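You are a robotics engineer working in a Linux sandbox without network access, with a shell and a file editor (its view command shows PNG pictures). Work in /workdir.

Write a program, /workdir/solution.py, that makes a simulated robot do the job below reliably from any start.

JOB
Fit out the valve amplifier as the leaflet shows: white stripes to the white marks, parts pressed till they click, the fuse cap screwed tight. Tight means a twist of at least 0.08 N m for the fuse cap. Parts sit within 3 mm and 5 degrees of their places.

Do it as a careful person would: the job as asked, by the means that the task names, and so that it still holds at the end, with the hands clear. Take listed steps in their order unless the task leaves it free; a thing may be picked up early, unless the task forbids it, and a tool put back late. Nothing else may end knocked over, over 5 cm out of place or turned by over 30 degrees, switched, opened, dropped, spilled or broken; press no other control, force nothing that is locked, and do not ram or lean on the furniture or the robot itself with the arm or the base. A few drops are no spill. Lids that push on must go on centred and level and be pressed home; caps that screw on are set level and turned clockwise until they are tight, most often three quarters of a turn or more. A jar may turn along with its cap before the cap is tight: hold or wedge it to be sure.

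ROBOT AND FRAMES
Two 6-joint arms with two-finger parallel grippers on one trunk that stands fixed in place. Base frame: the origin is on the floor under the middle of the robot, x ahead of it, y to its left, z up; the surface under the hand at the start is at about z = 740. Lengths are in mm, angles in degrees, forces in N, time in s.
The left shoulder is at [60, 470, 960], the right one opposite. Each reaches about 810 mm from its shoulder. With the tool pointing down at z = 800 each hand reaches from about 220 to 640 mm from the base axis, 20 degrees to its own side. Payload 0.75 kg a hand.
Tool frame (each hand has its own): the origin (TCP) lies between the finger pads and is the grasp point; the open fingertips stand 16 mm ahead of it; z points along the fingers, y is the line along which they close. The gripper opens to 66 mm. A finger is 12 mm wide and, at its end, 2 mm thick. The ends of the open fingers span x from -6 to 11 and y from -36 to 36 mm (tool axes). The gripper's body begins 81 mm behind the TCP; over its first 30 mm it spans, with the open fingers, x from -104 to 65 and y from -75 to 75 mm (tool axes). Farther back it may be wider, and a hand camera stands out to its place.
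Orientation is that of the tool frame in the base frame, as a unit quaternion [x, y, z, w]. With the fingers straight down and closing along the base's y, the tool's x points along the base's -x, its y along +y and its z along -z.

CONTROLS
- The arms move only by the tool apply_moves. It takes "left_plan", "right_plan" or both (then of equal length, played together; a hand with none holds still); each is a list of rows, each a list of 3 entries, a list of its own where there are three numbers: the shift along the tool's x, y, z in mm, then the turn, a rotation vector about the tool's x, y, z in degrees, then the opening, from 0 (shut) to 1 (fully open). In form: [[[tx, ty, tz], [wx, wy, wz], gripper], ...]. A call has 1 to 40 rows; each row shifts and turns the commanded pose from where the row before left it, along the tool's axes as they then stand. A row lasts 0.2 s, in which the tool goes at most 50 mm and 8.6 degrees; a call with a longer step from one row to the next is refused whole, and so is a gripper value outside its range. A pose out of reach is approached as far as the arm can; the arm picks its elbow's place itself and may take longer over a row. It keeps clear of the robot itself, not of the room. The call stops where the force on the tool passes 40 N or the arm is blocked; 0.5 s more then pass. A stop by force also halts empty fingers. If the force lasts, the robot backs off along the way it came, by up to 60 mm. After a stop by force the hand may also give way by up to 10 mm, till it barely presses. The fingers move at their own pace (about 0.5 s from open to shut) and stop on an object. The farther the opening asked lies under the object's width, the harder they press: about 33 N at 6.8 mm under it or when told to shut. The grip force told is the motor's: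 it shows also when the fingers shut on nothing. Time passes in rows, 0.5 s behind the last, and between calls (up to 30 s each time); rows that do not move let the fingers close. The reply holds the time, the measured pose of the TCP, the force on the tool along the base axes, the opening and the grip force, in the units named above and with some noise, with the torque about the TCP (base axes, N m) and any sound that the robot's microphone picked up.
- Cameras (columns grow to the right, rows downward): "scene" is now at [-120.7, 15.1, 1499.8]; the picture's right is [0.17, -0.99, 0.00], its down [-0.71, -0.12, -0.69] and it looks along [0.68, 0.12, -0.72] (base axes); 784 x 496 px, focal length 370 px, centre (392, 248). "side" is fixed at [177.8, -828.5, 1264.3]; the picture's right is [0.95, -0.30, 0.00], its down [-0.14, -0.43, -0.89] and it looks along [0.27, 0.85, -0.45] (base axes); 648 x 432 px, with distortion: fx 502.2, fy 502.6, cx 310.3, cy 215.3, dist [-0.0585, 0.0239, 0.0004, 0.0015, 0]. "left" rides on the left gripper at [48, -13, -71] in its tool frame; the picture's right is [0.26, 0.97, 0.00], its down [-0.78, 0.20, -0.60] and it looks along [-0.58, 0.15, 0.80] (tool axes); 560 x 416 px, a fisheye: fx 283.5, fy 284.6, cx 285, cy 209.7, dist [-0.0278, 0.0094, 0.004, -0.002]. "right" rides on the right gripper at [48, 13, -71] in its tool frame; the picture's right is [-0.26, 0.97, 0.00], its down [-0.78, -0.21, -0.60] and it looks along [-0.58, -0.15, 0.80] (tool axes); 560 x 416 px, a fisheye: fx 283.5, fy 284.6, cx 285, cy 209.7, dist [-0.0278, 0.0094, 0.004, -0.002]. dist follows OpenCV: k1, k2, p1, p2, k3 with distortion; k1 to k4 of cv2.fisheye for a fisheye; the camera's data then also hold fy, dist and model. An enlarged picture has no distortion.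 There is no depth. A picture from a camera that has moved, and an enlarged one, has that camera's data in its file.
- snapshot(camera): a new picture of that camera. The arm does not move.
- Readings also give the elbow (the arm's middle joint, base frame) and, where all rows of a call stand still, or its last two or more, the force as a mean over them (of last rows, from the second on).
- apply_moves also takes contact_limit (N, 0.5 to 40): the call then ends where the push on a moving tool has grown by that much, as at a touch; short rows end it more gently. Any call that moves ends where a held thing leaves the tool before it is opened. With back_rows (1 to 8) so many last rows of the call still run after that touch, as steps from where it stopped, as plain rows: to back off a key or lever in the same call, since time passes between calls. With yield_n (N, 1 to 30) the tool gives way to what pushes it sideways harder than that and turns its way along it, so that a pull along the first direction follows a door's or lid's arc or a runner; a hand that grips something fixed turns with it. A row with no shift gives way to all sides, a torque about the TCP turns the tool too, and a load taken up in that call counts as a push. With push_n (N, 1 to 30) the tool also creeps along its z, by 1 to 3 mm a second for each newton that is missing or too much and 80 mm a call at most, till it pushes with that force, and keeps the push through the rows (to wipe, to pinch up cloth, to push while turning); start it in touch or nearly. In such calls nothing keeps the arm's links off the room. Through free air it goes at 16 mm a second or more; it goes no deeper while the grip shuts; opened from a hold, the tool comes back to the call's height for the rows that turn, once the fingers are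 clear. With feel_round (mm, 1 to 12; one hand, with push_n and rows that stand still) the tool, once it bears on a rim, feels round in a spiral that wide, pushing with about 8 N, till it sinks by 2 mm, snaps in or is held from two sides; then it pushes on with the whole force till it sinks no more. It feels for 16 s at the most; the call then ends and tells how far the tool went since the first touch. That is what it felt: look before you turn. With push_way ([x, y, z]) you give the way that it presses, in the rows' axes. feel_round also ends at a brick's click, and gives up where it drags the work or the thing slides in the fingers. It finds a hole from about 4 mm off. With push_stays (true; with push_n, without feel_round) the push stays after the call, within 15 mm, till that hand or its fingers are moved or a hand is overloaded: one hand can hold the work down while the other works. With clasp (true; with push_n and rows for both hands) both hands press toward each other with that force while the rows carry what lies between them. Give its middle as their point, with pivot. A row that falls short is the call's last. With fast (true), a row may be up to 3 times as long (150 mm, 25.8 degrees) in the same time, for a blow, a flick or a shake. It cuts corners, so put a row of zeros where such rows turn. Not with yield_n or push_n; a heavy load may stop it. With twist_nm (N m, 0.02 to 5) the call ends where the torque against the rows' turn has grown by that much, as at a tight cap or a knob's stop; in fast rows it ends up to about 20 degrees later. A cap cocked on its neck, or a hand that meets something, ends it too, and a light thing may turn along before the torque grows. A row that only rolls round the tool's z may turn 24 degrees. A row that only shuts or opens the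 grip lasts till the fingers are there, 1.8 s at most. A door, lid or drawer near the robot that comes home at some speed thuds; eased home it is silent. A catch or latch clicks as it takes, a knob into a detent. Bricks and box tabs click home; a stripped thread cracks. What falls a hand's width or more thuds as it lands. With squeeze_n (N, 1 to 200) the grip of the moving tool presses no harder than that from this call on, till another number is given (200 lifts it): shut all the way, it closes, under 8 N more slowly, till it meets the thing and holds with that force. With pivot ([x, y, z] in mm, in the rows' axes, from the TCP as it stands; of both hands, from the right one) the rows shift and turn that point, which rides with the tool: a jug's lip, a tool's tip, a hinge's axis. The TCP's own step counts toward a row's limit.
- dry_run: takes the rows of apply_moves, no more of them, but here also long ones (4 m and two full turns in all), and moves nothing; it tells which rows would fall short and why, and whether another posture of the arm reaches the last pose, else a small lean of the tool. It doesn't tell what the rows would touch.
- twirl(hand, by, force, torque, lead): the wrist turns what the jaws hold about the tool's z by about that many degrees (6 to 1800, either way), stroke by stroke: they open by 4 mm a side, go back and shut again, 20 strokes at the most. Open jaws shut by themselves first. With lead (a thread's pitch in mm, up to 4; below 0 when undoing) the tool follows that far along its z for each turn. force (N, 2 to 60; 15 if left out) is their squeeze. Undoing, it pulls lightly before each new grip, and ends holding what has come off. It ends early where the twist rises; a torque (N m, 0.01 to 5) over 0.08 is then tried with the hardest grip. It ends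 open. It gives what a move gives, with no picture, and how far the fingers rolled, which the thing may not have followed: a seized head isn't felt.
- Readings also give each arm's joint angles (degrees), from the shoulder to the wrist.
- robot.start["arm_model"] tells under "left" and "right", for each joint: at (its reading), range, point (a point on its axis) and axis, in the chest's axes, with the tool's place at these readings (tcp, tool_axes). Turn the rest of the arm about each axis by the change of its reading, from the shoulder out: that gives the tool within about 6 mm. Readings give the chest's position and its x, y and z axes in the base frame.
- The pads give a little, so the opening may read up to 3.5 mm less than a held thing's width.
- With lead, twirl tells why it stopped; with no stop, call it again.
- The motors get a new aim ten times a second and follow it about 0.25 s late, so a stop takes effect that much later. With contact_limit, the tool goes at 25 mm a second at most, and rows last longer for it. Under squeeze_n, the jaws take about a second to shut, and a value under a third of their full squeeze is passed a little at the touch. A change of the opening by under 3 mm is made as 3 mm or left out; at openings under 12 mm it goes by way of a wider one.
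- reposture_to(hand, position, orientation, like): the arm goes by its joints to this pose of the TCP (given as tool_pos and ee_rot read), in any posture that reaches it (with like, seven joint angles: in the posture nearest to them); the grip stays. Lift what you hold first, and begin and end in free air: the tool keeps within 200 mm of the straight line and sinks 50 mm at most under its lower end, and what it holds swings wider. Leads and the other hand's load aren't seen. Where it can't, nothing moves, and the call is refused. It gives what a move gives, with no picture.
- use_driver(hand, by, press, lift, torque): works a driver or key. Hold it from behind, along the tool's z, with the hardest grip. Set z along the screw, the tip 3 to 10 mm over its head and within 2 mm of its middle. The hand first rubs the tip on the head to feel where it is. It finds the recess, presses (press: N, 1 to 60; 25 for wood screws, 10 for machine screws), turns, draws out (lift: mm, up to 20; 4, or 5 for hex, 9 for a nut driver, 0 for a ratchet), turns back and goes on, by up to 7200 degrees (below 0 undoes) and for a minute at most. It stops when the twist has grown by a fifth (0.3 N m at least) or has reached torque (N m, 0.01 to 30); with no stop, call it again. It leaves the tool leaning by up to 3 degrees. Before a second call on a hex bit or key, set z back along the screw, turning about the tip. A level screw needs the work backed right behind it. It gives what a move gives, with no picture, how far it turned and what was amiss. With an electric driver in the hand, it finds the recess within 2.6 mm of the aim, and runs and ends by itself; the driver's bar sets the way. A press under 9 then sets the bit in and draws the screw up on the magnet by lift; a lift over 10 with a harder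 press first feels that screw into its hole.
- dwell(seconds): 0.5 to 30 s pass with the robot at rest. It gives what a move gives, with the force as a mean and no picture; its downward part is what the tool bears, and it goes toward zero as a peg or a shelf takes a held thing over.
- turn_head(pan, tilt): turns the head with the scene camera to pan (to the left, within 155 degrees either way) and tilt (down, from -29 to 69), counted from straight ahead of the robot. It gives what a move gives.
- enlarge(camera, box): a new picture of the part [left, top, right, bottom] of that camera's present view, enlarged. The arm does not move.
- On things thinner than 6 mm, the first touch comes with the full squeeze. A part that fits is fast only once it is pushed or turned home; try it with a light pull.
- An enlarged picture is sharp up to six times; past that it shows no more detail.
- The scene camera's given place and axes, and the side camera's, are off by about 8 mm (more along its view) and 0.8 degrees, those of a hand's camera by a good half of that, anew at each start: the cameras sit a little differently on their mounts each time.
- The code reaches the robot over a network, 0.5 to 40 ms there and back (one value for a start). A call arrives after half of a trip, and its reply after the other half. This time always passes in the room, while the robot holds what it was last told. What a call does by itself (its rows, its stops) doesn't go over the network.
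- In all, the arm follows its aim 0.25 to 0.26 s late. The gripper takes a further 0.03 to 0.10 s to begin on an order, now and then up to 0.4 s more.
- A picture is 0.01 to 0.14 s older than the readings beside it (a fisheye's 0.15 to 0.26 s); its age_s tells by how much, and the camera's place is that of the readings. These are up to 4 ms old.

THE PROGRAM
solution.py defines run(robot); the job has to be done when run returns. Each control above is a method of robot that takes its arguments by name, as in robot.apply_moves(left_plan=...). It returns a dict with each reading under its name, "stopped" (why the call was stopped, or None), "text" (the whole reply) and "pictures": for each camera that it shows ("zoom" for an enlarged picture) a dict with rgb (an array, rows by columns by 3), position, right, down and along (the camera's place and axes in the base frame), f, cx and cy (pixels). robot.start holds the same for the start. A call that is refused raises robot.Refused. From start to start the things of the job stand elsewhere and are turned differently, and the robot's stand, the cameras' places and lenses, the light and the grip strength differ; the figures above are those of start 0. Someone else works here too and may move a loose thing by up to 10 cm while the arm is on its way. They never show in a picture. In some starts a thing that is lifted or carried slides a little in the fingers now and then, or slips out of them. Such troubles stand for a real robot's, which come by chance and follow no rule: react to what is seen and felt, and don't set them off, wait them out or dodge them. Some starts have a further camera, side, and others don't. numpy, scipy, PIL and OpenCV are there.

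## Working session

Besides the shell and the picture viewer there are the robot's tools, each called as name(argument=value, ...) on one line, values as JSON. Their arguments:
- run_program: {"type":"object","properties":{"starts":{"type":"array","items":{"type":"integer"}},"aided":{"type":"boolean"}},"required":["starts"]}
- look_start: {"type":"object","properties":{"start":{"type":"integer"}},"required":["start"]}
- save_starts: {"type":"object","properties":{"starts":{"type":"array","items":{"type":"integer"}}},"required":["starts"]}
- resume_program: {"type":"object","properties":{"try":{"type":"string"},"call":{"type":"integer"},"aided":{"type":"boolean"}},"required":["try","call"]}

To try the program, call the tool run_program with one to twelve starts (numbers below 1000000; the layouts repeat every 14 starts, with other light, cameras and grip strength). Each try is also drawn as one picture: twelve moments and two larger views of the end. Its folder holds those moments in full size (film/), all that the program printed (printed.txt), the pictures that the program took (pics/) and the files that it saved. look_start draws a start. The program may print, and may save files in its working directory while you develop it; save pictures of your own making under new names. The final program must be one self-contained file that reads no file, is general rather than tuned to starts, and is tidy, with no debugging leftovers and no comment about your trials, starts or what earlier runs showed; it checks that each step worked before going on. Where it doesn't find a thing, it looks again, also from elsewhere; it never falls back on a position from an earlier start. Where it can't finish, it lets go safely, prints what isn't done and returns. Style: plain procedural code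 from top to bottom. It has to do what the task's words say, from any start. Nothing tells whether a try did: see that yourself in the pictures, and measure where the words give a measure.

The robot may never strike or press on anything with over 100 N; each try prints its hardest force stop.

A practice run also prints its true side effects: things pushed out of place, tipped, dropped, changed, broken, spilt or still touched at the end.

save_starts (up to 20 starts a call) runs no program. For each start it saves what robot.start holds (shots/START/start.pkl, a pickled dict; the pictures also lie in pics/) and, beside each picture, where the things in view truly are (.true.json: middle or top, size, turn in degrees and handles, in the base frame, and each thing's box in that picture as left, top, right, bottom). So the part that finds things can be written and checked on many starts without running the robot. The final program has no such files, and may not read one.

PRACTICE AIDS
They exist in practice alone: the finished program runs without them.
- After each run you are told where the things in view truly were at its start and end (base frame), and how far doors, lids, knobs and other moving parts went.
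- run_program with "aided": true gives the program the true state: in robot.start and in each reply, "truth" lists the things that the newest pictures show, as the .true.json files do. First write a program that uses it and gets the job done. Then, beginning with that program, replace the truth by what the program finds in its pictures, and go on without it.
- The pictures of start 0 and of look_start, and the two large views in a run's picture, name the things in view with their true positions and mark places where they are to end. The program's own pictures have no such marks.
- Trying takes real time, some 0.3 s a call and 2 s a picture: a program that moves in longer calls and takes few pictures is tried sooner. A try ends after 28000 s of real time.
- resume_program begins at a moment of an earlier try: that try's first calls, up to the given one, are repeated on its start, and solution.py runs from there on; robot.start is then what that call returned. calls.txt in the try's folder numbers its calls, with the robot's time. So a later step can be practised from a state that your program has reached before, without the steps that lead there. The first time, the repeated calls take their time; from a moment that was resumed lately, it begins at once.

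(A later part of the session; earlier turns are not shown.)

```bash
cd /workdir; cat src/40_move.py src/45_look.py src/50_find.py
```

```text
# ---------------------------------------------------------------------------------------------
# Moving. Joint angles and poses are true ones (readings plus the calibrated offsets); the
# motors' aims run ahead of them by what friction, sag and a wanted push take up.
# ---------------------------------------------------------------------------------------------
state, world = Record(), Record()


class Trouble(Exception):
    """A step did not work."""


def note(reply):
    """Keep what a reply tells about the arms."""
    state.reading = reply
    state.heard += "".join(line for line in reply["text"].splitlines() if line.startswith("heard"))
    for hand, arm in arms.items():
        q = np.delete(np.array(reply[hand + "_joint angles"], float), 2)
        miss = reply[hand + "_tool_pos"] - forward(hand, q)[:3, 3]
        slopes = np.radians(1000 * jacobian(hand, q)[:, :3])
        arm.motors = q + slopes @ np.linalg.solve(slopes.T @ slopes + 4 * np.eye(3), miss)
        arm.width = reply[hand + "_gripper_width"]
    return reply


def true_joints(hand, motors, offsets):
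    load = shoulder_load(hand, motors)
    return motors + offsets[:6] + [0, offsets[6] * (load - 6), 0, 0, 0, 0]


def joints(hand):
    return true_joints(hand, arms[hand].motors, arms[hand].offsets)


def tool(hand):
    return forward(hand, joints(hand))


def reset_aim(hand):
    """Set the motors' aim to where the arm stands."""
    arm = arms[hand]
    arm.aim, arm.way = forward(hand, arm.motors + lead(hand, arm.motors, 0)), np.zeros(6)
    try:
        note(state.robot.reposture_to(hand=hand, position=arm.aim[:3, 3].tolist(),
                                      orientation=Rotation.from_matrix(arm.aim[:3, :3]).as_quat().tolist(),
                                      like=np.insert(arm.motors, 2, 0).tolist()))
    except state.robot.Refused:
        arm.aim = forward(hand, arm.motors)


def rows_to(arm, aim):
    """Rows from the arm's present aim to a new one, rounded as the robot rounds them."""
    start, rows = arm.aim, []
    step = inv(start) @ aim
    count = int(max(norm(step[:3, 3]) / 49, norm(turn_of(step)) / 8.5)) + 1
    for i in range(count):
        step = inv(arm.aim) @ between(start, aim, (i + 1) / count)
        slide, turn = np.round(step[:3, 3], 1), np.round(turn_of(step), 2)
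        arm.aim = arm.aim @ turned(turn, slide)
        rows.append([slide.tolist(), turn.tolist(), arm.opening / OPENING])
    return rows


def rows_along(hand, path, pushes=None):
    """Rows that take the joints along the path; pushes (rows of N m) are for the motors to add."""
    arm, rows = arms[hand], []
    last = joints(hand)
    for i, q in enumerate(path):
        arm.way = np.where(np.abs(q - last) > 0.02, np.sign(q - last), arm.way)
        motors = 2 * q - true_joints(hand, q, arm.offsets)
        motors += lead(hand, motors, arm.way) + arm.trim[(arm.way > 0).astype(int), range(6)]
        if pushes is not None:
            motors += pushes[i] / STIFFNESS
        rows += rows_to(arm, forward(hand, np.clip(motors, LOWEST + [1, 1, 1, 1, -9, 1], HIGHEST - 0.5)))
        last = q
    return rows


def play(plans, rest=1, **options):
    """Send the hands' rows, with so many rows of rest behind them; tell whether they ended at a twist."""
    length = max(len(rows) for rows in plans.values()) + rest
    for hand, rows in plans.items():
        rows += [[[0, 0, 0], [0, 0, 0], arms[hand].opening / OPENING]] * (length - len(rows))
    for first in range(0, length, 40):
        reply = note(state.robot.apply_moves(**{hand + "_plan": rows[first:first + 40]
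                                                for hand, rows in plans.items()}, **options))
        for hand in plans:
            if reply["stopped"] or f"{hand} hand out of reach" in reply["text"]:
                reset_aim(hand)
        if reply["stopped"]:
            if "torque grew" in reply["stopped"]:
                return True
            raise Trouble(f"a move was stopped ({reply['stopped']})")
    return False


def follow(paths, rest=1):
    """Move through free air along the hands' paths, and learn from where the joints come to rest."""
    before = {hand: joints(hand) for hand in paths}
    play({hand: rows_along(hand, path) for hand, path in paths.items()}, rest)
    for hand, path in paths.items():
        arm, short = arms[hand], path[-1] - joints(hand)
        moved = np.abs(path[-1] - before[hand]) > 0.03
        if rest and np.abs(short).max() < 2.5:
            arm.trim *= 1 if np.abs(path[-1] - before[hand]).max() < 15 else 0.6
            arm.trim[(arm.way > 0).astype(int), range(6)] += 0.5 * short * moved
            arm.trim = np.clip(arm.trim, -0.8, 0.8)


def paced(hand, corners, speed=40., spin=7.5):
    """Joint angles, one a row, along straight pieces in joint space, easing off at the end."""
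    fine = np.vstack([np.linspace(a, b, int(np.abs(b - a).max() / 3) + 2)[:-1]
                      for a, b in zip(corners, corners[1:])] + [corners[-1]])
    poses = [forward(hand, q) for q in fine]
    steps = [inv(a) @ b for a, b in zip(poses, poses[1:])]
    rows = np.cumsum([0] + [max(norm(s[:3, 3]) / speed, norm(turn_of(s)) / spin, 1e-6) for s in steps])
    marks = np.linspace(0, rows[-1], int(rows[-1]) + 2)[1:]
    if rows[-1] > 2:
        marks = np.r_[0.4, np.linspace(0.4, rows[-1] - 0.3, int(rows[-1]) + 1)[1:], rows[-1]]
    return np.column_stack([np.interp(marks, rows, fine[:, j]) for j in range(6)])


def line(hand, A, B, step):
    """Joint angles along the straight way of the tool from A to B."""
    count = int(max(norm(B[:3, 3] - A[:3, 3]) / step, norm(turn_of(inv(A) @ B)) / 6)) + 1
    path = posture(hand, np.array([between(A, B, (i + 1) / count) for i in range(count)]), 0.5)
    if np.isnan(path).any() or np.abs(np.diff(path, axis=0)).max(initial=0) > 60:
        raise Trouble("a place is out of reach")
    return path


def straight(hand, T, step=12., rest=1):
    """Move the tool straight to T, by so many millimetres a row."""
    follow({hand: line(hand, tool(hand), T, step)}, rest)


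def settle_at(hand, T, point=(0, 0, 0), within=0.8, tries=5):
    """Correct the tool's pose till a point of it is that near its place (its height matters less)."""
    for _ in range(tries):
        now = tool(hand)
        if norm((carry(now, point) - carry(T, point)) * [1, 1, 0.5]) < within and norm(turn_of(inv(now) @ T)) < 1:
            break
        straight(hand, T)


def grip(hand, opening, squeeze=200):
    arms[hand].opening = float(np.clip(opening, 0, OPENING))
    play({hand: []}, 1, squeeze_n=squeeze)
    return arms[hand].width


# ---------------------------------------------------------------------------------------------
# Looking, and calibrating the arms and cameras on the chassis and the fingers
# ---------------------------------------------------------------------------------------------
def told_pose(picture):
    u, _, vt = np.linalg.svd(np.column_stack([picture["right"], picture["down"], picture["along"]]))
    return frame(picture["position"], u @ vt)


def camera_pose(camera):
    return state.head if camera == "scene" else tool(camera) @ arms[camera].mount


def hand_solids(hand, T, width):
    return placed(T, PALM[hand] + finger_solids(width))


def look(camera, points):
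    """An enlarged picture that takes in the points."""
    lens = state.lenses[camera]
    q = carry(inv(camera_pose(camera)), points)
    if camera == "scene":
        flat = q[:, :2] / np.maximum(q[:, 2:], 1)
    else:
        off_axis = np.arctan2(norm(q[:, :2], axis=1), q[:, 2])[:, None]
        flat = unit(q[:, :2]) * off_axis * (1 + lens["dist"][0] * off_axis ** 2)
    size = np.array(lens["rgb"].shape[1::-1])
    pixels = np.clip(flat * lens["f"] + [lens["cx"], lens["cy"]], 0, size)
    shape = size if camera == "scene" else np.array([400, 400])
    half = shape / 2 * np.clip((np.ptp(pixels, axis=0) / shape).max(), 1 / 6, 1)
    middle = np.clip((pixels.min(0) + pixels.max(0)) / 2, half, size - half)
    box = np.round(np.r_[middle - half, middle + half]).astype(int).tolist()
    view = view_of(state.robot.enlarge(camera=camera, box=box)["pictures"]["zoom"], camera_pose(camera))
    for hand, arm in arms.items():
        solids = hand_solids(hand, tool(hand), arm.width)
        view.covers += solids[-2:] if hand == camera else solids + forearm_solids(hand, joints(hand))
    return view


def forearm_solids(hand, q):
    frames = links(hand, q)
    return placed(frames[2] @ ry(90), [FOREARM_SOLID]) + placed(frames[1], [UPPER_ARM_SOLID])


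FOREARM_SOLID, UPPER_ARM_SOLID = drum(38, -30, FOREARM + 30), drum(45, 0, UPPER_ARM)


def ball(centre, radius):
    return centre + radius * np.vstack([np.eye(3), -np.eye(3)])


def camera_sighting(view, outline, T, slide, swing, tries):
    """The camera's pose in the frame of a known thing that is about at T, with weights for it."""
    scale = np.array([slide] * 3 + [swing] * 3)
    found = fit([view], outline, T, freedom(view.camera, scale[:3], scale[3:]), tries)
    again = fit([view], outline, found.pose, freedom(view.camera, 3 * scale[:3], 3 * scale[3:]), 0)
    doubt = again.spread * np.outer(3 * scale, 3 * scale) + np.diag([0.3] * 3 + [0.08] * 3) ** 2
    return Record(camera=inv(again.pose) @ view.camera, score=again.score, support=again.support,
                  weights=np.linalg.cholesky(np.linalg.inv(doubt)).T)


def solve_calibration():
    """The joints' offsets, the cameras' mounts and the chassis' place that agree best with the sightings."""
    spread = np.r_[np.tile([1.2, 1, 1, 3, 2.5, 2.5, 0.06, 3.5, 3.5, 6, 0.45, 0.45, 0.45], 2), 30, 30, 5]

    def unpack(x):
        x = x * spread
        mounts = {hand: MOUNT[hand] @ turned(x[13 * i + 10:13 * i + 13], x[13 * i + 7:13 * i + 10])
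                  for i, hand in enumerate(HANDS)}
        return dict(zip(HANDS, (x[:7], x[13:20]))), mounts, state.first_chassis @ turned([0, 0, x[28]], [*x[26:28], 0])

    def misfit(x):
        offsets, mounts, chassis = unpack(x)
        rows = [x]
        for hand, motors, seen in state.sightings:
            camera = mounts[hand]
            if motors is not None:
                camera = inv(chassis) @ forward(hand, true_joints(hand, motors, offsets[hand])) @ camera
            miss = inv(seen.camera) @ camera
            rows.append(seen.weights @ np.r_[miss[:3, 3], turn_of(miss)])
        return np.concatenate(rows)

    result = least_squares(misfit, state.calibration, loss="soft_l1", f_scale=2, ftol=1e-4)
    state.calibration = result.x
    offsets, mounts, world.chassis = unpack(result.x)
    for hand, arm in arms.items():
        arm.offsets, arm.mount = offsets[hand], mounts[hand]
    return norm(result.fun[len(spread):].reshape(-1, 6), axis=1)


# ---------------------------------------------------------------------------------------------
# Finding the parts
# ---------------------------------------------------------------------------------------------
def plan_view(views, low, high, scale=4 / 3):
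    """Pictures taken from one place, joined and redrawn as a camera there sees the table that looks
    straight down; low and high are the corners (x, y) and scale the pixels to a millimetre."""
    eye = views[0].camera[:3, 3]
    size = np.round((np.array(high) - low) * scale).astype(int)
    picture = {"f": scale * (eye[2] - LYING), "cx": (eye[0] - low[0]) * scale, "cy": (high[1] - eye[1]) * scale}
    grid = np.stack(np.meshgrid(low[0] + (np.arange(size[0]) + 0.5) / scale,
                                high[1] - (np.arange(size[1]) + 0.5) / scale, [LYING]), -1)[:, :, 0]
    total, weights = np.zeros(grid.shape, np.float32), np.zeros(grid.shape[:2], np.float32)
    for view in views:
        pixels = project(view, grid)
        weight = np.clip(np.minimum(pixels, view.size - pixels).min(-1) / 20, 1e-4, 1)
        total += sample(view.raw, pixels) * weight[..., None]
        weights += weight
    plan = view_of({**picture, "rgb": total / weights[..., None]}, frame(eye) @ rx(180))
    plan.free = (weights > 0.05).astype(np.float32)
    cover_up(plan, views[0].covers)
    return plan


def cover_up(plan, solids):
    """Leave the solids' places in a plan view, with their edges, out of the search."""
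    for solid in solids:
        if (solid.points[:, 2] < plan.camera[2, 3] - 20).all():
            corners = cv2.convexHull(np.round(project(plan, solid.points)).astype(np.int32))
            cv2.fillConvexPoly(plan.free, corners, 0)
            cv2.polylines(plan.free, [corners], True, 0, 4)


def soft(value, zero, one):
    return np.clip((value - zero) / (one - zero), 0, 1)


def disc(radius):
    return cv2.getStructuringElement(cv2.MORPH_ELLIPSE, (2 * radius + 1, 2 * radius + 1))


def colours(view):
    """For each colour that the parts have, how much (0 to 1) each pixel is of it."""
    if "colours" not in view.maps:
        r, g, b = np.log(view.rgb + 8).transpose(2, 0, 1)
        light = view.rgb.mean(2) / np.percentile(view.rgb[::4, ::4].mean(2), 60)
        green, blue = soft(g - np.maximum(r, b), 0.06, 0.2), soft(b - np.maximum(r, g), 0.25, 0.5)
        plain = soft(np.maximum(np.maximum(r, g), b) - np.minimum(np.minimum(r, g), b), 0.45, 0.28)
        grey = plain * (1 - green)
        smooth = cv2.GaussianBlur(g, (0, 0), 2)
        shaded = soft(np.hypot(*np.gradient(smooth)), 0.002, 0.007)
        view.maps["colours"] = {
            "blue": blue, "yellow": soft(np.minimum(r, g) - b, 0.6, 0.9) * soft(r - g, 0.55, 0.4),
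            "rust": soft(r - g, 0.35, 0.6) * soft(g - b, 0, 0.18), "dark": soft(light, 0.68, 0.45) * grey,
            "grey": grey * soft(light, 0.4, 0.6), "glass": plain * soft(light, 1, 0.8) * soft(light, 0.25, 0.4),
            "shaded": cv2.blur(shaded, (5, 5)), "pale": grey * soft(light, 1.2, 1.45), "green": green,
            "mark": cv2.dilate(soft(cv2.morphologyEx(b, cv2.MORPH_TOPHAT, disc(3)), 0.15, 0.35) * plain, disc(9))}
    return view.maps["colours"]


def paint_points(kind, T, eye):
    """For each of the part's colours, points in its middle that should show it."""
    across = unit(np.cross(T[:3, 2], eye - T[:3, 3]))
    return [(colour, np.array([T[:3, 3] + z * T[:3, 2] + s * half * across
                               for z in np.linspace(z0, z1, 5) for s in (-1, 0, 1)]))
            for colour, z0, z1, half in kind.paint]


def paint_score(plan, kind, T):
    score = 1
    for colour, points in paint_points(kind, T, plan.camera[:3, 3]):
        pixels = project(plan, points)
        seen = inside(plan, pixels) * sample(plan.free, pixels)
        score *= 0.1 + 0.9 * (sample(colours(plan)[colour], pixels) @ seen) / max(seen.sum(), 5)
    return score ** (1 / len(kind.paint))


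def resting(kind, stance, x, y, yaw):
    """The pose of a part whose middle is over x, y."""
    if stance == "lying":
        return shift(x, y, MAT + 0.95 * kind.radius) @ rz(yaw) @ ry(90) @ shift(z=-kind.height / 2)
    return shift(x, y, MAT + 1.15 * kind.pins) @ rz(yaw)


def slid_sum(layers, cells, weights, rows, columns, border):
    """The weighted sum of the layers' values at the cells, for every shift in rows and columns."""
    total = np.zeros((len(rows), len(columns)), np.float32)
    for layer, (i, j), weight in zip(layers, np.clip(cells, -border, border) + border, weights):
        total += weight * layer[rows[0] + j:rows[-1] + 1 + j, columns[0] + i:columns[-1] + 1 + i]
    return total


def rough_places(plan, kind, stance, count, cell=4, border=60):
    """The likeliest poses of a part in a plan view, by sliding its outline and colours over it."""
    eye = plan.camera[:3, 3]
    shrink = lambda image: np.pad(cv2.blur(image, (cell, cell))[cell // 2::cell, cell // 2::cell], border)
    free = shrink(plan.free)
    edges = np.pad(edge_maps(plan, cell), [(0, 0)] + [(border - 1, border - 1)] * 2) * free + 0.1 * (1 - free)
    paints = {colour: shrink(colours(plan)[colour] * plan.free) for colour, *_ in kind.paint}
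    height, width = np.array(edges.shape[1:]) - 2 * border
    blocks = lambda n: np.array_split(np.arange(n), int(n * cell / (0.22 * plan.f)) + 1)
    yaws = range(0, 360, 10) if stance == "lying" else range(0, 180, 10) if kind is COVER else [0]
    score = np.zeros((len(yaws), height, width), np.float32)
    whole = Record(**{**vars(plan), "free": None, "size": plan.size + 2000, "centre": plan.centre + 1000})
    level = carry(resting(kind, stance, 0, 0, 0), Z * kind.height / 2)[2]
    for rows, columns in itertools.product(blocks(height), blocks(width)):
        pixel = np.array([columns.mean(), rows.mean()]) * cell + cell // 2
        around = np.s_[rows[0] + border - 15:rows[-1] + border + 15, columns[0] + border - 15:columns[-1] + border + 15]
        if any((layer[around] > 0.4).sum() < 3 for layer in paints.values()):
            continue
        for k, yaw in enumerate(yaws):
            T = resting(kind, stance, *on_level(plan, pixel, level)[:2], yaw)
            to_cells = lambda pixels: np.round((pixels - pixel) / cell).astype(int)
            traced = trace(whole, kind.outline, T, np.zeros((1, 6)))
            edge = slid_sum([edges[i] for i in edge_layers(traced)], to_cells(traced.pixels - 1000),
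                            traced.weight / traced.weight.sum(), rows, columns, border)
            for colour, points in paint_points(kind, T, eye):
                edge = edge * (0.1 + slid_sum([paints[colour]] * 15, to_cells(project(plan, points)), [0.06] * 15,
                                              rows, columns, border)) ** (1 / len(kind.paint))
            score[k, rows[0]:rows[-1] + 1, columns[0]:columns[-1] + 1] = edge
    places = []
    for _ in range(count):
        k, j, i = np.unravel_index(score.argmax(), score.shape)
        if score[k, j, i] > 0.02:
            x, y, _ = on_level(plan, np.array([i, j]) * cell + cell // 2, level)
            places.append(resting(kind, stance, x, y, yaws[k]))
        score[np.arange(k - 3, k + 4) % len(yaws), max(j - 4, 0):j + 5, max(i - 4, 0):i + 5] = -1
    return places


def middle_of(kind, T):
    return carry(T, Z * kind.height / 2)


def leeway(kind, stance, T, slide, rise, swing=7):
    """How a part at rest may differ from the pose T."""
    middle = middle_of(kind, T)
    if stance == "lying":
        return freedom(frame(middle) @ rz(heading(T[:3, 2])), (slide, slide, rise), (0, 6, swing))
    lean = 5 if kind.pins or kind is FUSE else 0
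    return freedom(frame(middle), (slide, slide, rise), (lean, lean, swing * (kind is COVER)))


def floor_under(point):
    return MAT if any((np.abs(carry(inv(T), point)[:2]) < (160, 140)).all() for T in world.trays) else TABLE


def matched(plan, kind, stance, T, tries=0):
    """The part as it fits the plan view near T, with a score of 0 to 1."""
    eye = plan.camera[:3, 3]
    ray = middle_of(kind, T) - eye
    T = shift(*ray * (floor_under(middle_of(kind, T)) - MAT) / ray[2]) @ T
    found = fit([plan], kind.outline, T, leeway(kind, stance, T, 4, 2.5 if stance == "lying" else 1.2), tries)
    whole = kind.outline(carry(inv(found.pose), eye))[:, 9].sum()
    score = min(found.score, found.support / (0.6 * whole)) * paint_score(plan, kind, found.pose)
    return Record(kind=kind, stance=stance, pose=found.pose, score=score)


def solids_of(part):
    return placed(part.pose, part.kind.solids)


def overlaps(part, others):
    axis = carry(part.pose, np.outer(np.linspace(0.15, 0.85, 6) * part.kind.height, Z))
    return any(depth_outside(solids_of(other)[0], axis).min() < 0.3 * part.kind.radius for other in others)


def candidates(plan, kind, count):
    """Parts of a kind that the plan view may show, the likeliest first."""
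    found = []
    for stance in ("lying", "standing") if kind in LONG else ("standing",):
        places = rough_places(plan, kind, stance, count)
        if stance == "standing" and kind.pins:
            places = [T for T in places if norm(world.stands[0][:, :2] - T[:2, 3], axis=1).min() < 25]
        if kind is FUSE:
            places = [resting(kind, stance, *world.stands[1][0, :2], 0)]
        quick = sorted([(matched(plan, kind, stance, T), T) for T in places], key=lambda pair: -pair[0].score)
        found += [part for part, _ in quick]
        found += [matched(plan, kind, stance, T, 4) for part, T in quick[:count // 2] if part.score > 0.1]
    return sorted(found, key=lambda part: -part.score)


def largest_patch(mask):
    """The pixels of the largest patch in a mask."""
    count, labels, sizes, _ = cv2.connectedComponentsWithStats(mask.astype(np.uint8))
    if count < 2:
        raise Trouble("a thing is not in view")
    return np.argwhere(labels == 1 + sizes[1:, 4].argmax())[:, ::-1]


def find_trays(plan):
    """The two trays and their ring stands."""
    mat = cv2.morphologyEx((colours(plan)["green"] > 0.5).astype(np.uint8), cv2.MORPH_OPEN, disc(9))
    mat = cv2.morphologyEx(mat, cv2.MORPH_CLOSE, disc(16))
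    left = np.arange(len(mat))[:, None] < project(plan, world.chassis[:3, 3])[1]
    trays = []
    for half, stands, former in ((left, STANDS, world.trays[:1]), (~left, FUSE_STAND, world.trays[1:])):
        (x, y), _, turn = cv2.minAreaRect(on_level(plan, largest_patch(mat * half)[::7], MAT)[:, :2].astype(np.float32))
        edges = tray_edges(stands)
        guesses = [shift(x, y, MAT) @ rz(turn + quarter) for quarter in (0, 90, 180, 270)] + former
        found = [fit([plan], lambda eye: edges, T, freedom(T, (6, 6, 0), (0, 0, 2))) for T in guesses]
        trays.append(max(found, key=lambda f: f.support).pose)
    world.trays, world.stands, world.tray_solids = trays, [], []
    for T, stands in zip(trays, (STANDS, FUSE_STAND)):
        world.stands.append(carry(T, [(x, y, 0) for x, y, *_ in stands]))
        solids = placed(T, TRAY_SOLIDS + [drum(r, 0, h, (x, y)) for x, y, r, _, h in stands])
        world.tray_solids += solids
        cover_up(plan, solids[1:5] + solids[5:] * (stands is STANDS))


def find_parts(plan, wanted):
    """The loose parts (so many of each kind) in a plan view."""
    parts = []
    for kind in SEARCH_ORDER:
        own = []
        for part in candidates(plan, kind, 6 + 3 * wanted.count(kind)) if kind in wanted else []:
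            taken = parts + own + [other for other in world.refuted if other.kind is kind]
            if len(own) < wanted.count(kind) and part.score > 0.2 and not overlaps(part, taken):
                own.append(part)
        cover_up(plan, [solids_of(part)[0] for part in own])
        parts += own
    return parts
```

```bash
cd /workdir; cat src/55_room.py src/60_plan.py
```

```text
# ---------------------------------------------------------------------------------------------
# Keeping clear. What is on the table is a map of heights, also kept grown by several margins.
# ---------------------------------------------------------------------------------------------
MAP_CORNER, MAP_SIZE = np.array([100, -700]), np.array([850, 1450])
MARGINS = (0, 1, 2, 3, 5, 8, 12, 20)
PALM_POINTS = {hand: np.vstack([skin(hull(s.points + 5 * np.sign(s.points - s.middle)), 20) for s in PALM[hand]])
               for hand in HANDS}
FINGER_POINTS = np.array([(x, y, z) for z in (16.5, 13, 9, 4, -2, -9, -17, -26, -36, -48, -60)
                          for sizes in [[np.interp(-z, -FINGER[:, 0], column) for column in FINGER.T]]
                          for x in np.linspace(*sizes[1:3], 3) for y in sizes[3:]])
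HOME = {hand: posture(hand, shift(270, -SIDE[hand] * 500, 1030) @ rz(SIDE[hand] * 10) @ DOWN) for hand in HANDS}


def chassis_solids():
    return placed(world.chassis, CHASSIS_SOLIDS + [solid for part in world.fitted for solid in solids_of(part)])


def map_room(*left_out):
    """Draw the maps of heights anew, without some loose parts."""
    top = np.full(MAP_SIZE, TABLE, np.float32)
    loose = [solid for part in world.loose if part not in left_out for solid in solids_of(part)]
    for solid in chassis_solids() + world.tray_solids + world.backdrop + loose:
        low, high = (np.clip(corner[:2] - MAP_CORNER + extra, 0, MAP_SIZE).astype(int)
                     for corner, extra in ((solid.points.min(0), 0), (solid.points.max(0), 2)))
        x, y = (np.arange(low[i], high[i]) + MAP_CORNER[i] for i in (0, 1))
        a, b, c, d = solid.planes.T
        c = np.where(np.abs(c) < 1e-6, 1e-6, c)
        levels = -(x[:, None, None] * a + y[:, None] * b + d) / c
        above, below = levels[..., c > 0].min(-1), levels[..., c < 0].max(-1)
        patch = top[low[0]:high[0], low[1]:high[1]]
        patch[:] = np.maximum(patch, np.where(above >= below, above, 0))
    world.heights = [top]
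    for margin in range(1, MARGINS[-1] + 1):
        top = cv2.dilate(top, disc(1) if margin % 2 else np.ones((3, 3), np.uint8)) + np.float32(0.4)
        world.heights += [top] if margin in MARGINS else []


def clearance(points):
    """For each set of points, the widest margin that it keeps, or minus how deep it sinks in."""
    cells = np.clip(np.round(points[..., :2] - MAP_CORNER).astype(int), 0, MAP_SIZE - 1)
    cells, z = cells[..., 0] * MAP_SIZE[1] + cells[..., 1], points[..., 2]
    room = np.minimum((z - world.heights[0].ravel()[cells]).min(-1), 0)
    for margin, heights in zip(MARGINS[1:], world.heights[1:]):
        free = room >= 0
        room[free] = np.where((z[free] > heights.ravel()[cells[free]]).all(-1), margin, room[free])
    return room


def crowding(room):
    """The cost of so small a clearance."""
    return np.interp(room, [-12, -4, 0, 1, 2, 3, 5, 8], [60, 16, 5, 3, 1.8, 1, 0.3, 0])


def hand_points(hand, width):
    finger = FINGER_POINTS + [0, width / 2, 0]
    return np.vstack([finger, finger * [1, -1, 1], PALM_POINTS[hand]])


def arm_points(hand, q, width, load=None):
    """Points of the hand, of what it holds and round the forearm."""
    frames = links(hand, q)
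    held = [carry(frames[-1] @ load.pose, load.kind.points)] if load else []
    return np.vstack([carry(frames[-1], hand_points(hand, width)), *held, carry(frames[2] @ ry(90), FOREARM_POINTS)])


FOREARM_POINTS = np.vstack([ring_points(42, z, 8) for z in range(0, 340, 30)])


def arm_solids(hand, q, width, load=None):
    T = forward(hand, q)
    return hand_solids(hand, T, width) + forearm_solids(hand, q) + (placed(T, solids_of(load)) if load else [])


def way_is_free(hand, corners, width, load, others):
    """Whether the arm keeps clear of the table's things, the trunk and some other solids along the way."""
    path = np.vstack([corners[0], paced(hand, corners, 20, 5)])
    points = np.array([arm_points(hand, q, width, load) for q in path])
    travelled = np.r_[0, np.cumsum(norm(np.diff(points[:, :len(FINGER_POINTS)], axis=0), axis=2).max(1))]
    away = np.array([travelled, travelled[-1] - travelled])
    for kept, wanted in ((clearance(points), 20), (gap(points[:, ::2], others), 35)):
        if (kept < np.minimum((kept[[0, -1], None] + 0.1 * away - 4).min(0), wanted)).any():
            return False
    ahead = points[:, :-len(FOREARM_POINTS), 0].min(1)
    return ahead.min() > min(60, ahead[0] - 5, ahead[-1] - 5)


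def raised(hand, q, height):
    """The posture with the tool so much higher, and nearer to the shoulder if need be."""
    T = shift(z=height) @ forward(hand, q)
    inward = unit((SHOULDER[hand] - T[:3, 3]) * [1, 1, 0])
    found = posture(hand, np.array([shift(*inward * d) @ T for d in range(0, 100, 10)]))
    return next((p for p in found if np.abs(p - q).max() < 70), q)


def travel(hand, goal, rest=1):
    """Take the arm to a posture by a free way."""
    start, arm, other = joints(hand), arms[hand], arms[OTHER[hand]]
    others = arm_solids(OTHER[hand], joints(OTHER[hand]), other.width, other.load)
    ways = [[raised(hand, start, a), raised(hand, goal, b)] for a, b in
            ((0, 0), (50, 0), (0, 50), (60, 60), (120, 50), (50, 120), (130, 130), (200, 200))]
    ways += [[raised(hand, start, a), HOME[hand], raised(hand, goal, a)] for a in (0, 70, 150)]
    chance = np.random.default_rng(0)
    for height in np.tile([0, 70, 140], 25):
        via = (start + goal) / 2 + chance.normal(size=6) * [25, 20, 20, 35, 20, 50]
        via = np.clip(via, LOWEST + [9, 9, 30, 9, 14, 9], HIGHEST - 9)
        ways.append([raised(hand, start, height), via, raised(hand, goal, height)])
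    for way in ways:
        if way_is_free(hand, [start, *way, goal], arm.width, arm.load, others):
            return follow({hand: paced(hand, [start, *way, goal])}, rest)
    raise Trouble("there is no free way for the arm")


def park(*hands):
    for hand in hands:
        if np.abs(joints(hand) - HOME[hand]).max() > 5:
            travel(hand, HOME[hand])


def withdraw(hand, height=40):
    """Take the hand straight up, or else back, as far as it reaches."""
    T = tool(hand)
    for goal in (shift(z=height) @ T, shift(z=height / 2) @ T @ shift(z=-height / 2), T @ shift(z=-height)):
        if np.abs(posture(hand, goal, 1) - joints(hand)).max() < 50:
            return straight(hand, goal, 10, 0)


# ---------------------------------------------------------------------------------------------
# Choosing grasps. A grasp is the tool's pose in a part's frame, with the pads on the part's axis
# at some height, tilted from "straight down the axis" about the line along which they close.
# ---------------------------------------------------------------------------------------------
# For each kind: the height of the grasp that fits it, those that leave room for that grasp, and others.
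GRIPS = {LARGE: (62, (36, 30, 11), (44, 53, 62)), BROWN: (57, (32, 27, 11), (41, 50, 60)),
         SMALL: (45, (18, 13, 8), (25, 33, 42)), CAPACITOR: (47, (20, 13), (28, 37, 46)),
         SCREEN: (62, (38, 33, 43), (22, 54)), GREY_KNOB: (12.5,), BLACK_KNOB: (12.5,), CAP: (15,), COVER: (40,),
         FUSE: (31,)}
SPINS = {COVER: (0, 180), **{kind: range(0, 360, 30) for kind in (CAPACITOR, SCREEN, CAP, FUSE)}}


def width_at(kind, height):
    return 2 * np.interp(height, *np.array(kind.profile).T[::-1])


def grasps(heights, tilts, turns, depths=(8,)):
    """Rows of height, tilt, turn and depth (of the part's axis along the tool's z), and their poses."""
    poses = (np.array([shift(z=h) for h in heights])[:, None, None, None]
             @ np.array([rz(turn) for turn in turns])[:, None]
             @ np.array([ry(tilt) @ DOWN for tilt in tilts])[:, None, None]
             @ np.array([shift(-PAD[0], 0, -depth) for depth in depths]))
    return np.array(list(itertools.product(heights, tilts, turns, depths)), float), poses.reshape(-1, 4, 4)


def pose_costs(hand, poses, width, ways):
    """The cost of working at each of the tool's poses, which it comes to and leaves by the ways (shifts)."""
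    q = posture(hand, poses)
    cost = strain(q)
    for way in ways:
        far = posture(hand, way(poses), 2)
        cost[~(np.abs(far - q).max(-1) < 60)] = np.inf
    able = np.isfinite(cost)
    if able.any():
        cost[able] += crowding(clearance(carry(poses[able], hand_points(hand, width))))
    return cost


def best_pose(hand, poses, extra, width, ways):
    """The index and the cost of the cheapest of the poses, each of which costs so much extra."""
    least = extra + strain(posture(hand, poses))
    order, best = np.argsort(least)[:(least < 40).sum()], (0, np.inf)
    for first in range(0, len(order), 400):
        batch = order[first:first + 400]
        if least[batch[0]] >= best[1]:
            break
        cost = extra[batch] + pose_costs(hand, poses[batch], width, ways)
        best = min(best, (batch[cost.argmin()], cost.min()), key=lambda pair: pair[1])
    return best


def lifted(height):
    return lambda poses: shift(z=height) @ poses


def backed(distance):
    return lambda poses: poses @ shift(z=-distance)


def seat_costs(hand, job, holds):
    """The cost of fitting a job's part with each of the grasps."""
    width = width_at(job.kind, GRIPS[job.kind][0]) + 7
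    tilt = atan2(holds[:, 2, 0], -holds[:, 2, 2])
    cost = pose_costs(hand, world.chassis @ job.pose @ holds, width, [lifted(job.rims[0] + 25)])
    return cost + (tilt / 18) ** 2 + np.maximum(tilt, 0) / 10 + np.where(np.abs(tilt) > 56, np.inf, 0)


def seat_grasps(hand, job):
    """The grasps with which a hand can fit a job's part, and their costs, cheapest first."""
    _, holds = grasps([GRIPS[job.kind][0]], range(-48, 49, 6), (90, 270) if job.kind is COVER else range(0, 360, 15))
    cost = seat_costs(hand, job, holds)
    order = np.argsort(cost)[:(cost < 15).sum()]
    return holds[order], cost[order]


def spun(kind, holds):
    """For each grasp, all that are as good as it on a part that looks the same when turned."""
    return np.array([rz(spin) for spin in SPINS.get(kind, [0])]) @ holds[:, None]


def cheapest(options):
    return min((option for option in options if option.cost < 40), key=lambda option: option.cost, default=None)


def pick_options(hand, part, holds, extra, width, aside=0, **more):
    """The best of the grasps (which cost so much extra and lie so far aside) with the fingers opened more and less."""
    poses, options = part.pose @ holds, []
    extra = extra + np.nan_to_num(np.abs(posture(hand, poses) - joints(hand)).max(-1)) / 250
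    for room in (12, 7) if len(holds) else ():
        opening = min(width + room, OPENING)
        tight = np.interp(room / 2 - np.abs(aside), (-2.5, 0.5, 3.5, 6), (7, 2.5, 0.7, 0))
        i, cost = best_pose(hand, poses, extra + tight, opening, [backed(25), lifted(30)])
        options.append(Record(hand=hand, part=part, hold=holds[i], cost=cost, opening=opening, width=width, **more))
    return options


def leaning(kind, holds, cost):
    """The grasps, and for the cover, which tips into line as the fingers shut, those that lean sideways."""
    leans = np.array([0, -6, 6, -12, 12] if kind is COVER else [0])
    tips = np.array([shift(*PAD) @ rx(lean) @ shift(*-PAD) for lean in leans])
    return (holds[:, None] @ tips).reshape(-1, 4, 4), (cost[:, None] + np.abs(leans) / 3).ravel()


def picks_to_fit(hand, part, seats):
    """Picks of a standing part with the grasps (and their costs) by which the hand can fit it."""
    holds, cost = spun(part.kind, seats[0][:80]), seats[1][:80]
    holds, cost = leaning(part.kind, holds.reshape(-1, 4, 4), np.repeat(cost, holds.shape[1]))
    return pick_options(hand, part, holds, cost, width_at(part.kind, GRIPS[part.kind][0]), fits=True)


def picks_to_move(hand, part):
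    """Picks of any part that is only to be set down elsewhere."""
    if part.kind in LONG:
        return picks_across(hand, part, 0)
    height = GRIPS[part.kind][0]
    rows, holds = grasps([height], range(-48, 49, 6), (90, 270) if part.kind is COVER else range(0, 360, 15))
    holds, cost = leaning(part.kind, holds, ((rows[:, 1] + 24) / 18) ** 2)
    return pick_options(hand, part, holds, cost, width_at(part.kind, height), fits=False)


def picks_across(hand, part, again=7):
    """Picks of a long part across its body; again: the cost of one that leaves the other hand no room at its top."""
    up, lying = heading(part.pose[2, :3]), part.stance == "lying"
    tilts = [s * tilt for tilt in range(40, 141, 10) for s in (-1, 1)]
    turns = [up + side + flip for side in range(-51, 52, 3) for flip in (0, 180)] if lying else range(0, 360, 20)
    asides = np.array([0, -3, 3, -6, 6] if lying else [0])
    nudges = np.array([rz(up) @ shift(y=aside) @ rz(-up) for aside in asides])
    _, low, high = GRIPS[part.kind]
    options = []
    for rank, height in enumerate(low + high):
        rows, holds = grasps([height], tilts, turns, (6, 10, 13))
        poses = part.pose @ holds
        tilt, slope = np.abs(rows[:, 1]), 90 - acos(np.abs(poses[:, 2, 1]))
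        passable = (height in low) & (tilt > 75) & ((tilt < 105) | (part.kind is not SCREEN))
        extra = (((tilt - 95) / 35) ** 2 + (slope / 22) ** 2 + np.interp(rows[:, 3], (6, 10, 13), (0, 0.4, 2))
                 + again * ~passable + 0.3 * rank)
        able = (poses[:, 2, 2] < -0.3) & np.isfinite(strain(posture(hand, poses, 0)))
        options += pick_options(hand, part, (nudges[:, None] @ holds[able]).reshape(-1, 4, 4),
                                np.tile(extra[able], len(asides)), width_at(part.kind, height),
                                np.repeat(asides, able.sum()), fits=False)
    return options


def best_pick(parts, choose, *left_out):
    """The cheapest way to pick up one of the parts; choose(hand, part) tells the ways there are."""
    options = []
    for part in parts:
        map_room(part, *left_out)
        options += [option for hand in HANDS for option in choose(hand, part)]
    map_room()
    return cheapest(options)


def best_push(hand, part, way):
    """The pose from which shut fingertips best push a lying part sideways by a shift, and its cost."""
    middle, radius = middle_of(part.kind, part.pose), width_at(part.kind, part.kind.height / 2) / 2
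    rows = np.array(list(itertools.product((0, 15, 30), range(0, 60, 10), range(0, 360, 30), (-20, 0, 20))))
    poses = np.array([aimed(hand, middle - (radius * cos(rise) + 3) * unit(way) + radius * sin(rise) * Z, *lean)
                      for rise, *lean in rows]) @ shift(*-TIP)
    map_room(part)
    later = pose_costs(hand, shift(*way) @ poses, 0, [lifted(30)])
    later += 3 * crowding(clearance(carry(shift(*way + 3 * Z) @ part.pose, part.kind.points)[None]))
    map_room()
    i, cost = best_pose(hand, poses, later / 2 + rows[:, 0] / 30, 0, [lifted(25), backed(25)])
    return poses[i], cost


def free_rests(kind, keep_off):
    """Poses in which a part can rest on the table or a mat with room round it."""
    edges = np.vstack([carry(T, TRAY_SOLIDS[0].points) for T in world.trays])[:, 1]
    places = np.array([shift(x, y, floor_under((x, y, 0))) for x in range(290, 640, 25)
                       for y in np.arange(edges.min() + 50, edges.max() - 50, 25)])
    stance = shift(z=kind.radius) @ ry(90) @ shift(z=-kind.height / 2) if kind in LONG else np.eye(4)
    rests = (places[:, None] @ np.array([rz(yaw) @ stance for yaw in range(0, 360, 30)])).reshape(-1, 4, 4)
    ground = carry(rests, kind.points[::2])
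    ground[..., 2] = np.repeat(places[:, 2, 3], 12)[:, None] + 10
    free = clearance(ground) >= 20
    for solid in keep_off:
        free[free] = gap(ground[free], [solid]) > 15
    return rests[free]


def best_rest(hand, job, keep_off):
    """Where the hand had best set its load down: if for a job, where a hand can pick it up and fit it."""
    load = arms[hand].load
    rests = free_rests(load.kind, keep_off)
    extra = norm(rests[:, :2, 3] - tool(hand)[:2, 3], axis=1) / 200
    if load.kind in LONG:
        on_table = rests[:, 2, 3] < TABLE + load.kind.radius + 1
        extra += 4 * on_table + np.maximum(norm(rests[:, :2, 3] - SHOULDER[hand][:2], axis=1) - 500, 0) / 30
        slants = np.array([0, 20, 35, 50])        # held by its top, it is let down foot first
        tips = [shift(load.kind.radius, 0, -load.kind.pins / 2) @ ry(-slant) @ shift(-load.kind.radius, 0, load.kind.pins / 2)
                @ rz(spin - heading(load.pose[2, :3])) for slant in slants for spin in (0, 180)]
        rests, extra = (rests[:, None] @ tips).reshape(-1, 4, 4), (extra[:, None] + np.repeat(slants, 2) / 5).ravel()
    elif job:
        later = np.full(len(rests), np.inf)
        for taker in HANDS:
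            holds, costs = seat_grasps(taker, job)
            spare = grasps(GRIPS[job.kind], range(-48, 1, 6), [90])[1]      # to move it once more
            holds, costs = np.vstack([holds, spare]), np.r_[costs, np.full(len(spare), costs.min(initial=50) + 12)]
            for i in np.unique(holds[:, 2, 0].round(2), return_index=True)[1]:
                cost = pose_costs(taker, rests @ holds[i], min(load.width + 12, OPENING), [backed(25), lifted(30)])
                later = np.minimum(later, cost + costs[i])
        extra += np.minimum(later, 25)
    i, cost = best_pose(hand, rests @ inv(load.pose), extra, min(load.width + 12, OPENING), [lifted(30)])
    if cost > 40:
        raise Trouble(f"there is no place for the {load.kind.name}")
    return rests[i]


ORIENTATIONS = np.array([frame((0, 0, 0), R) for R in Rotation.random(1500, random_state=1).as_matrix()])


def hands_apart(giver, relative, way_in, opening):
    """The least gap between the hands while one comes to a pose in the other's frame and the other backs off."""
    width = arms[giver].width
    taker = hand_points(OTHER[giver], opening)
    coming = np.array([shift(*way_in * d) @ relative for d in (0, 20, 45)])
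    staying = np.array([shift(z=d) @ relative for d in (0, 20, 45)])
    return min(gap(carry(coming, taker), hand_solids(giver, np.eye(4), width)).min(),
               gap(carry(staying, taker), hand_solids(giver, np.eye(4), width + 12)).min())


def meeting(giver, relative, way_in, target):
    """The best pose of the giver's tool for a handover after which the other arm goes to a posture."""
    taker, load = OTHER[giver], arms[giver].load
    middle = middle_of(load.kind, load.pose)
    places = np.array([shift(x, y, z) for x in (330, 420) for y in (-60, 40, 140) for z in (1010, 1090)])
    poses = (places[:, None] @ ORIENTATIONS @ shift(*-middle)).reshape(-1, 4, 4)
    poses = poses[np.isfinite(strain(posture(giver, poses)))]
    cost, close, apart = 0, {}, {}
    for hand, here, off, near in ((giver, poses, poses @ shift(z=-60), joints(giver)),
                                  (taker, poses @ relative, poses @ shift(*way_in * 55) @ relative, target)):
        q, far = close[hand], apart[hand] = posture(hand, here), posture(hand, off)
        cost = cost + strain(q) + strain(far) + np.nan_to_num((np.abs(q - near) + 3 * np.abs(q - far)).max(-1)) / 120
    for i in np.argsort(cost)[:min(25, (cost < 12).sum())]:
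        points = {hand: arm_points(hand, close[hand][i], OPENING, arms[hand].load) for hand in HANDS}
        solids = {hand: arm_solids(hand, close[hand][i], OPENING) + placed(poses[i], solids_of(load)) for hand in HANDS}
        if all(clearance(points[hand][None] - 25 * Z)[0] >= 20 and points[hand][:, 0].min() > 60
               and gap(points[hand], forearm_solids(OTHER[hand], close[OTHER[hand]][i])) > 30
               and way_is_free(hand, [apart[hand][i], HOME[hand]], OPENING, None, solids[OTHER[hand]]) for hand in HANDS):
            return poses[i], cost[i]
    return None, np.inf


def plan_handover(giver, job):
    """The best way to pass the held part into a grasp with which the other hand can fit it."""
    taker, load = OTHER[giver], arms[giver].load
    width = width_at(job.kind, GRIPS[job.kind][0])
    opening, way_in, options = min(width + 14, OPENING), load.pose[:3, 2], []
    for hold, seat_cost in zip(*seat_grasps(taker, job)):
        if options and (len(options) > 7 or seat_cost > cheapest(options).cost - 1):
            break
        variants = [(hands_apart(giver, load.pose @ variant, way_in, opening), variant)
                    for variant in spun(job.kind, hold[None])[0]]
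        for room, variant in sorted(variants, key=lambda pair: -pair[0])[:3]:
            if room > 1.5:
                pose, cost = meeting(giver, load.pose @ variant, way_in, posture(taker, world.chassis @ job.pose @ hold))
                if pose is not None:
                    options.append(Record(pose=pose, hold=variant, opening=opening, width=width,
                                          cost=seat_cost + cost + crowding(room)))
    return cheapest(options)
```

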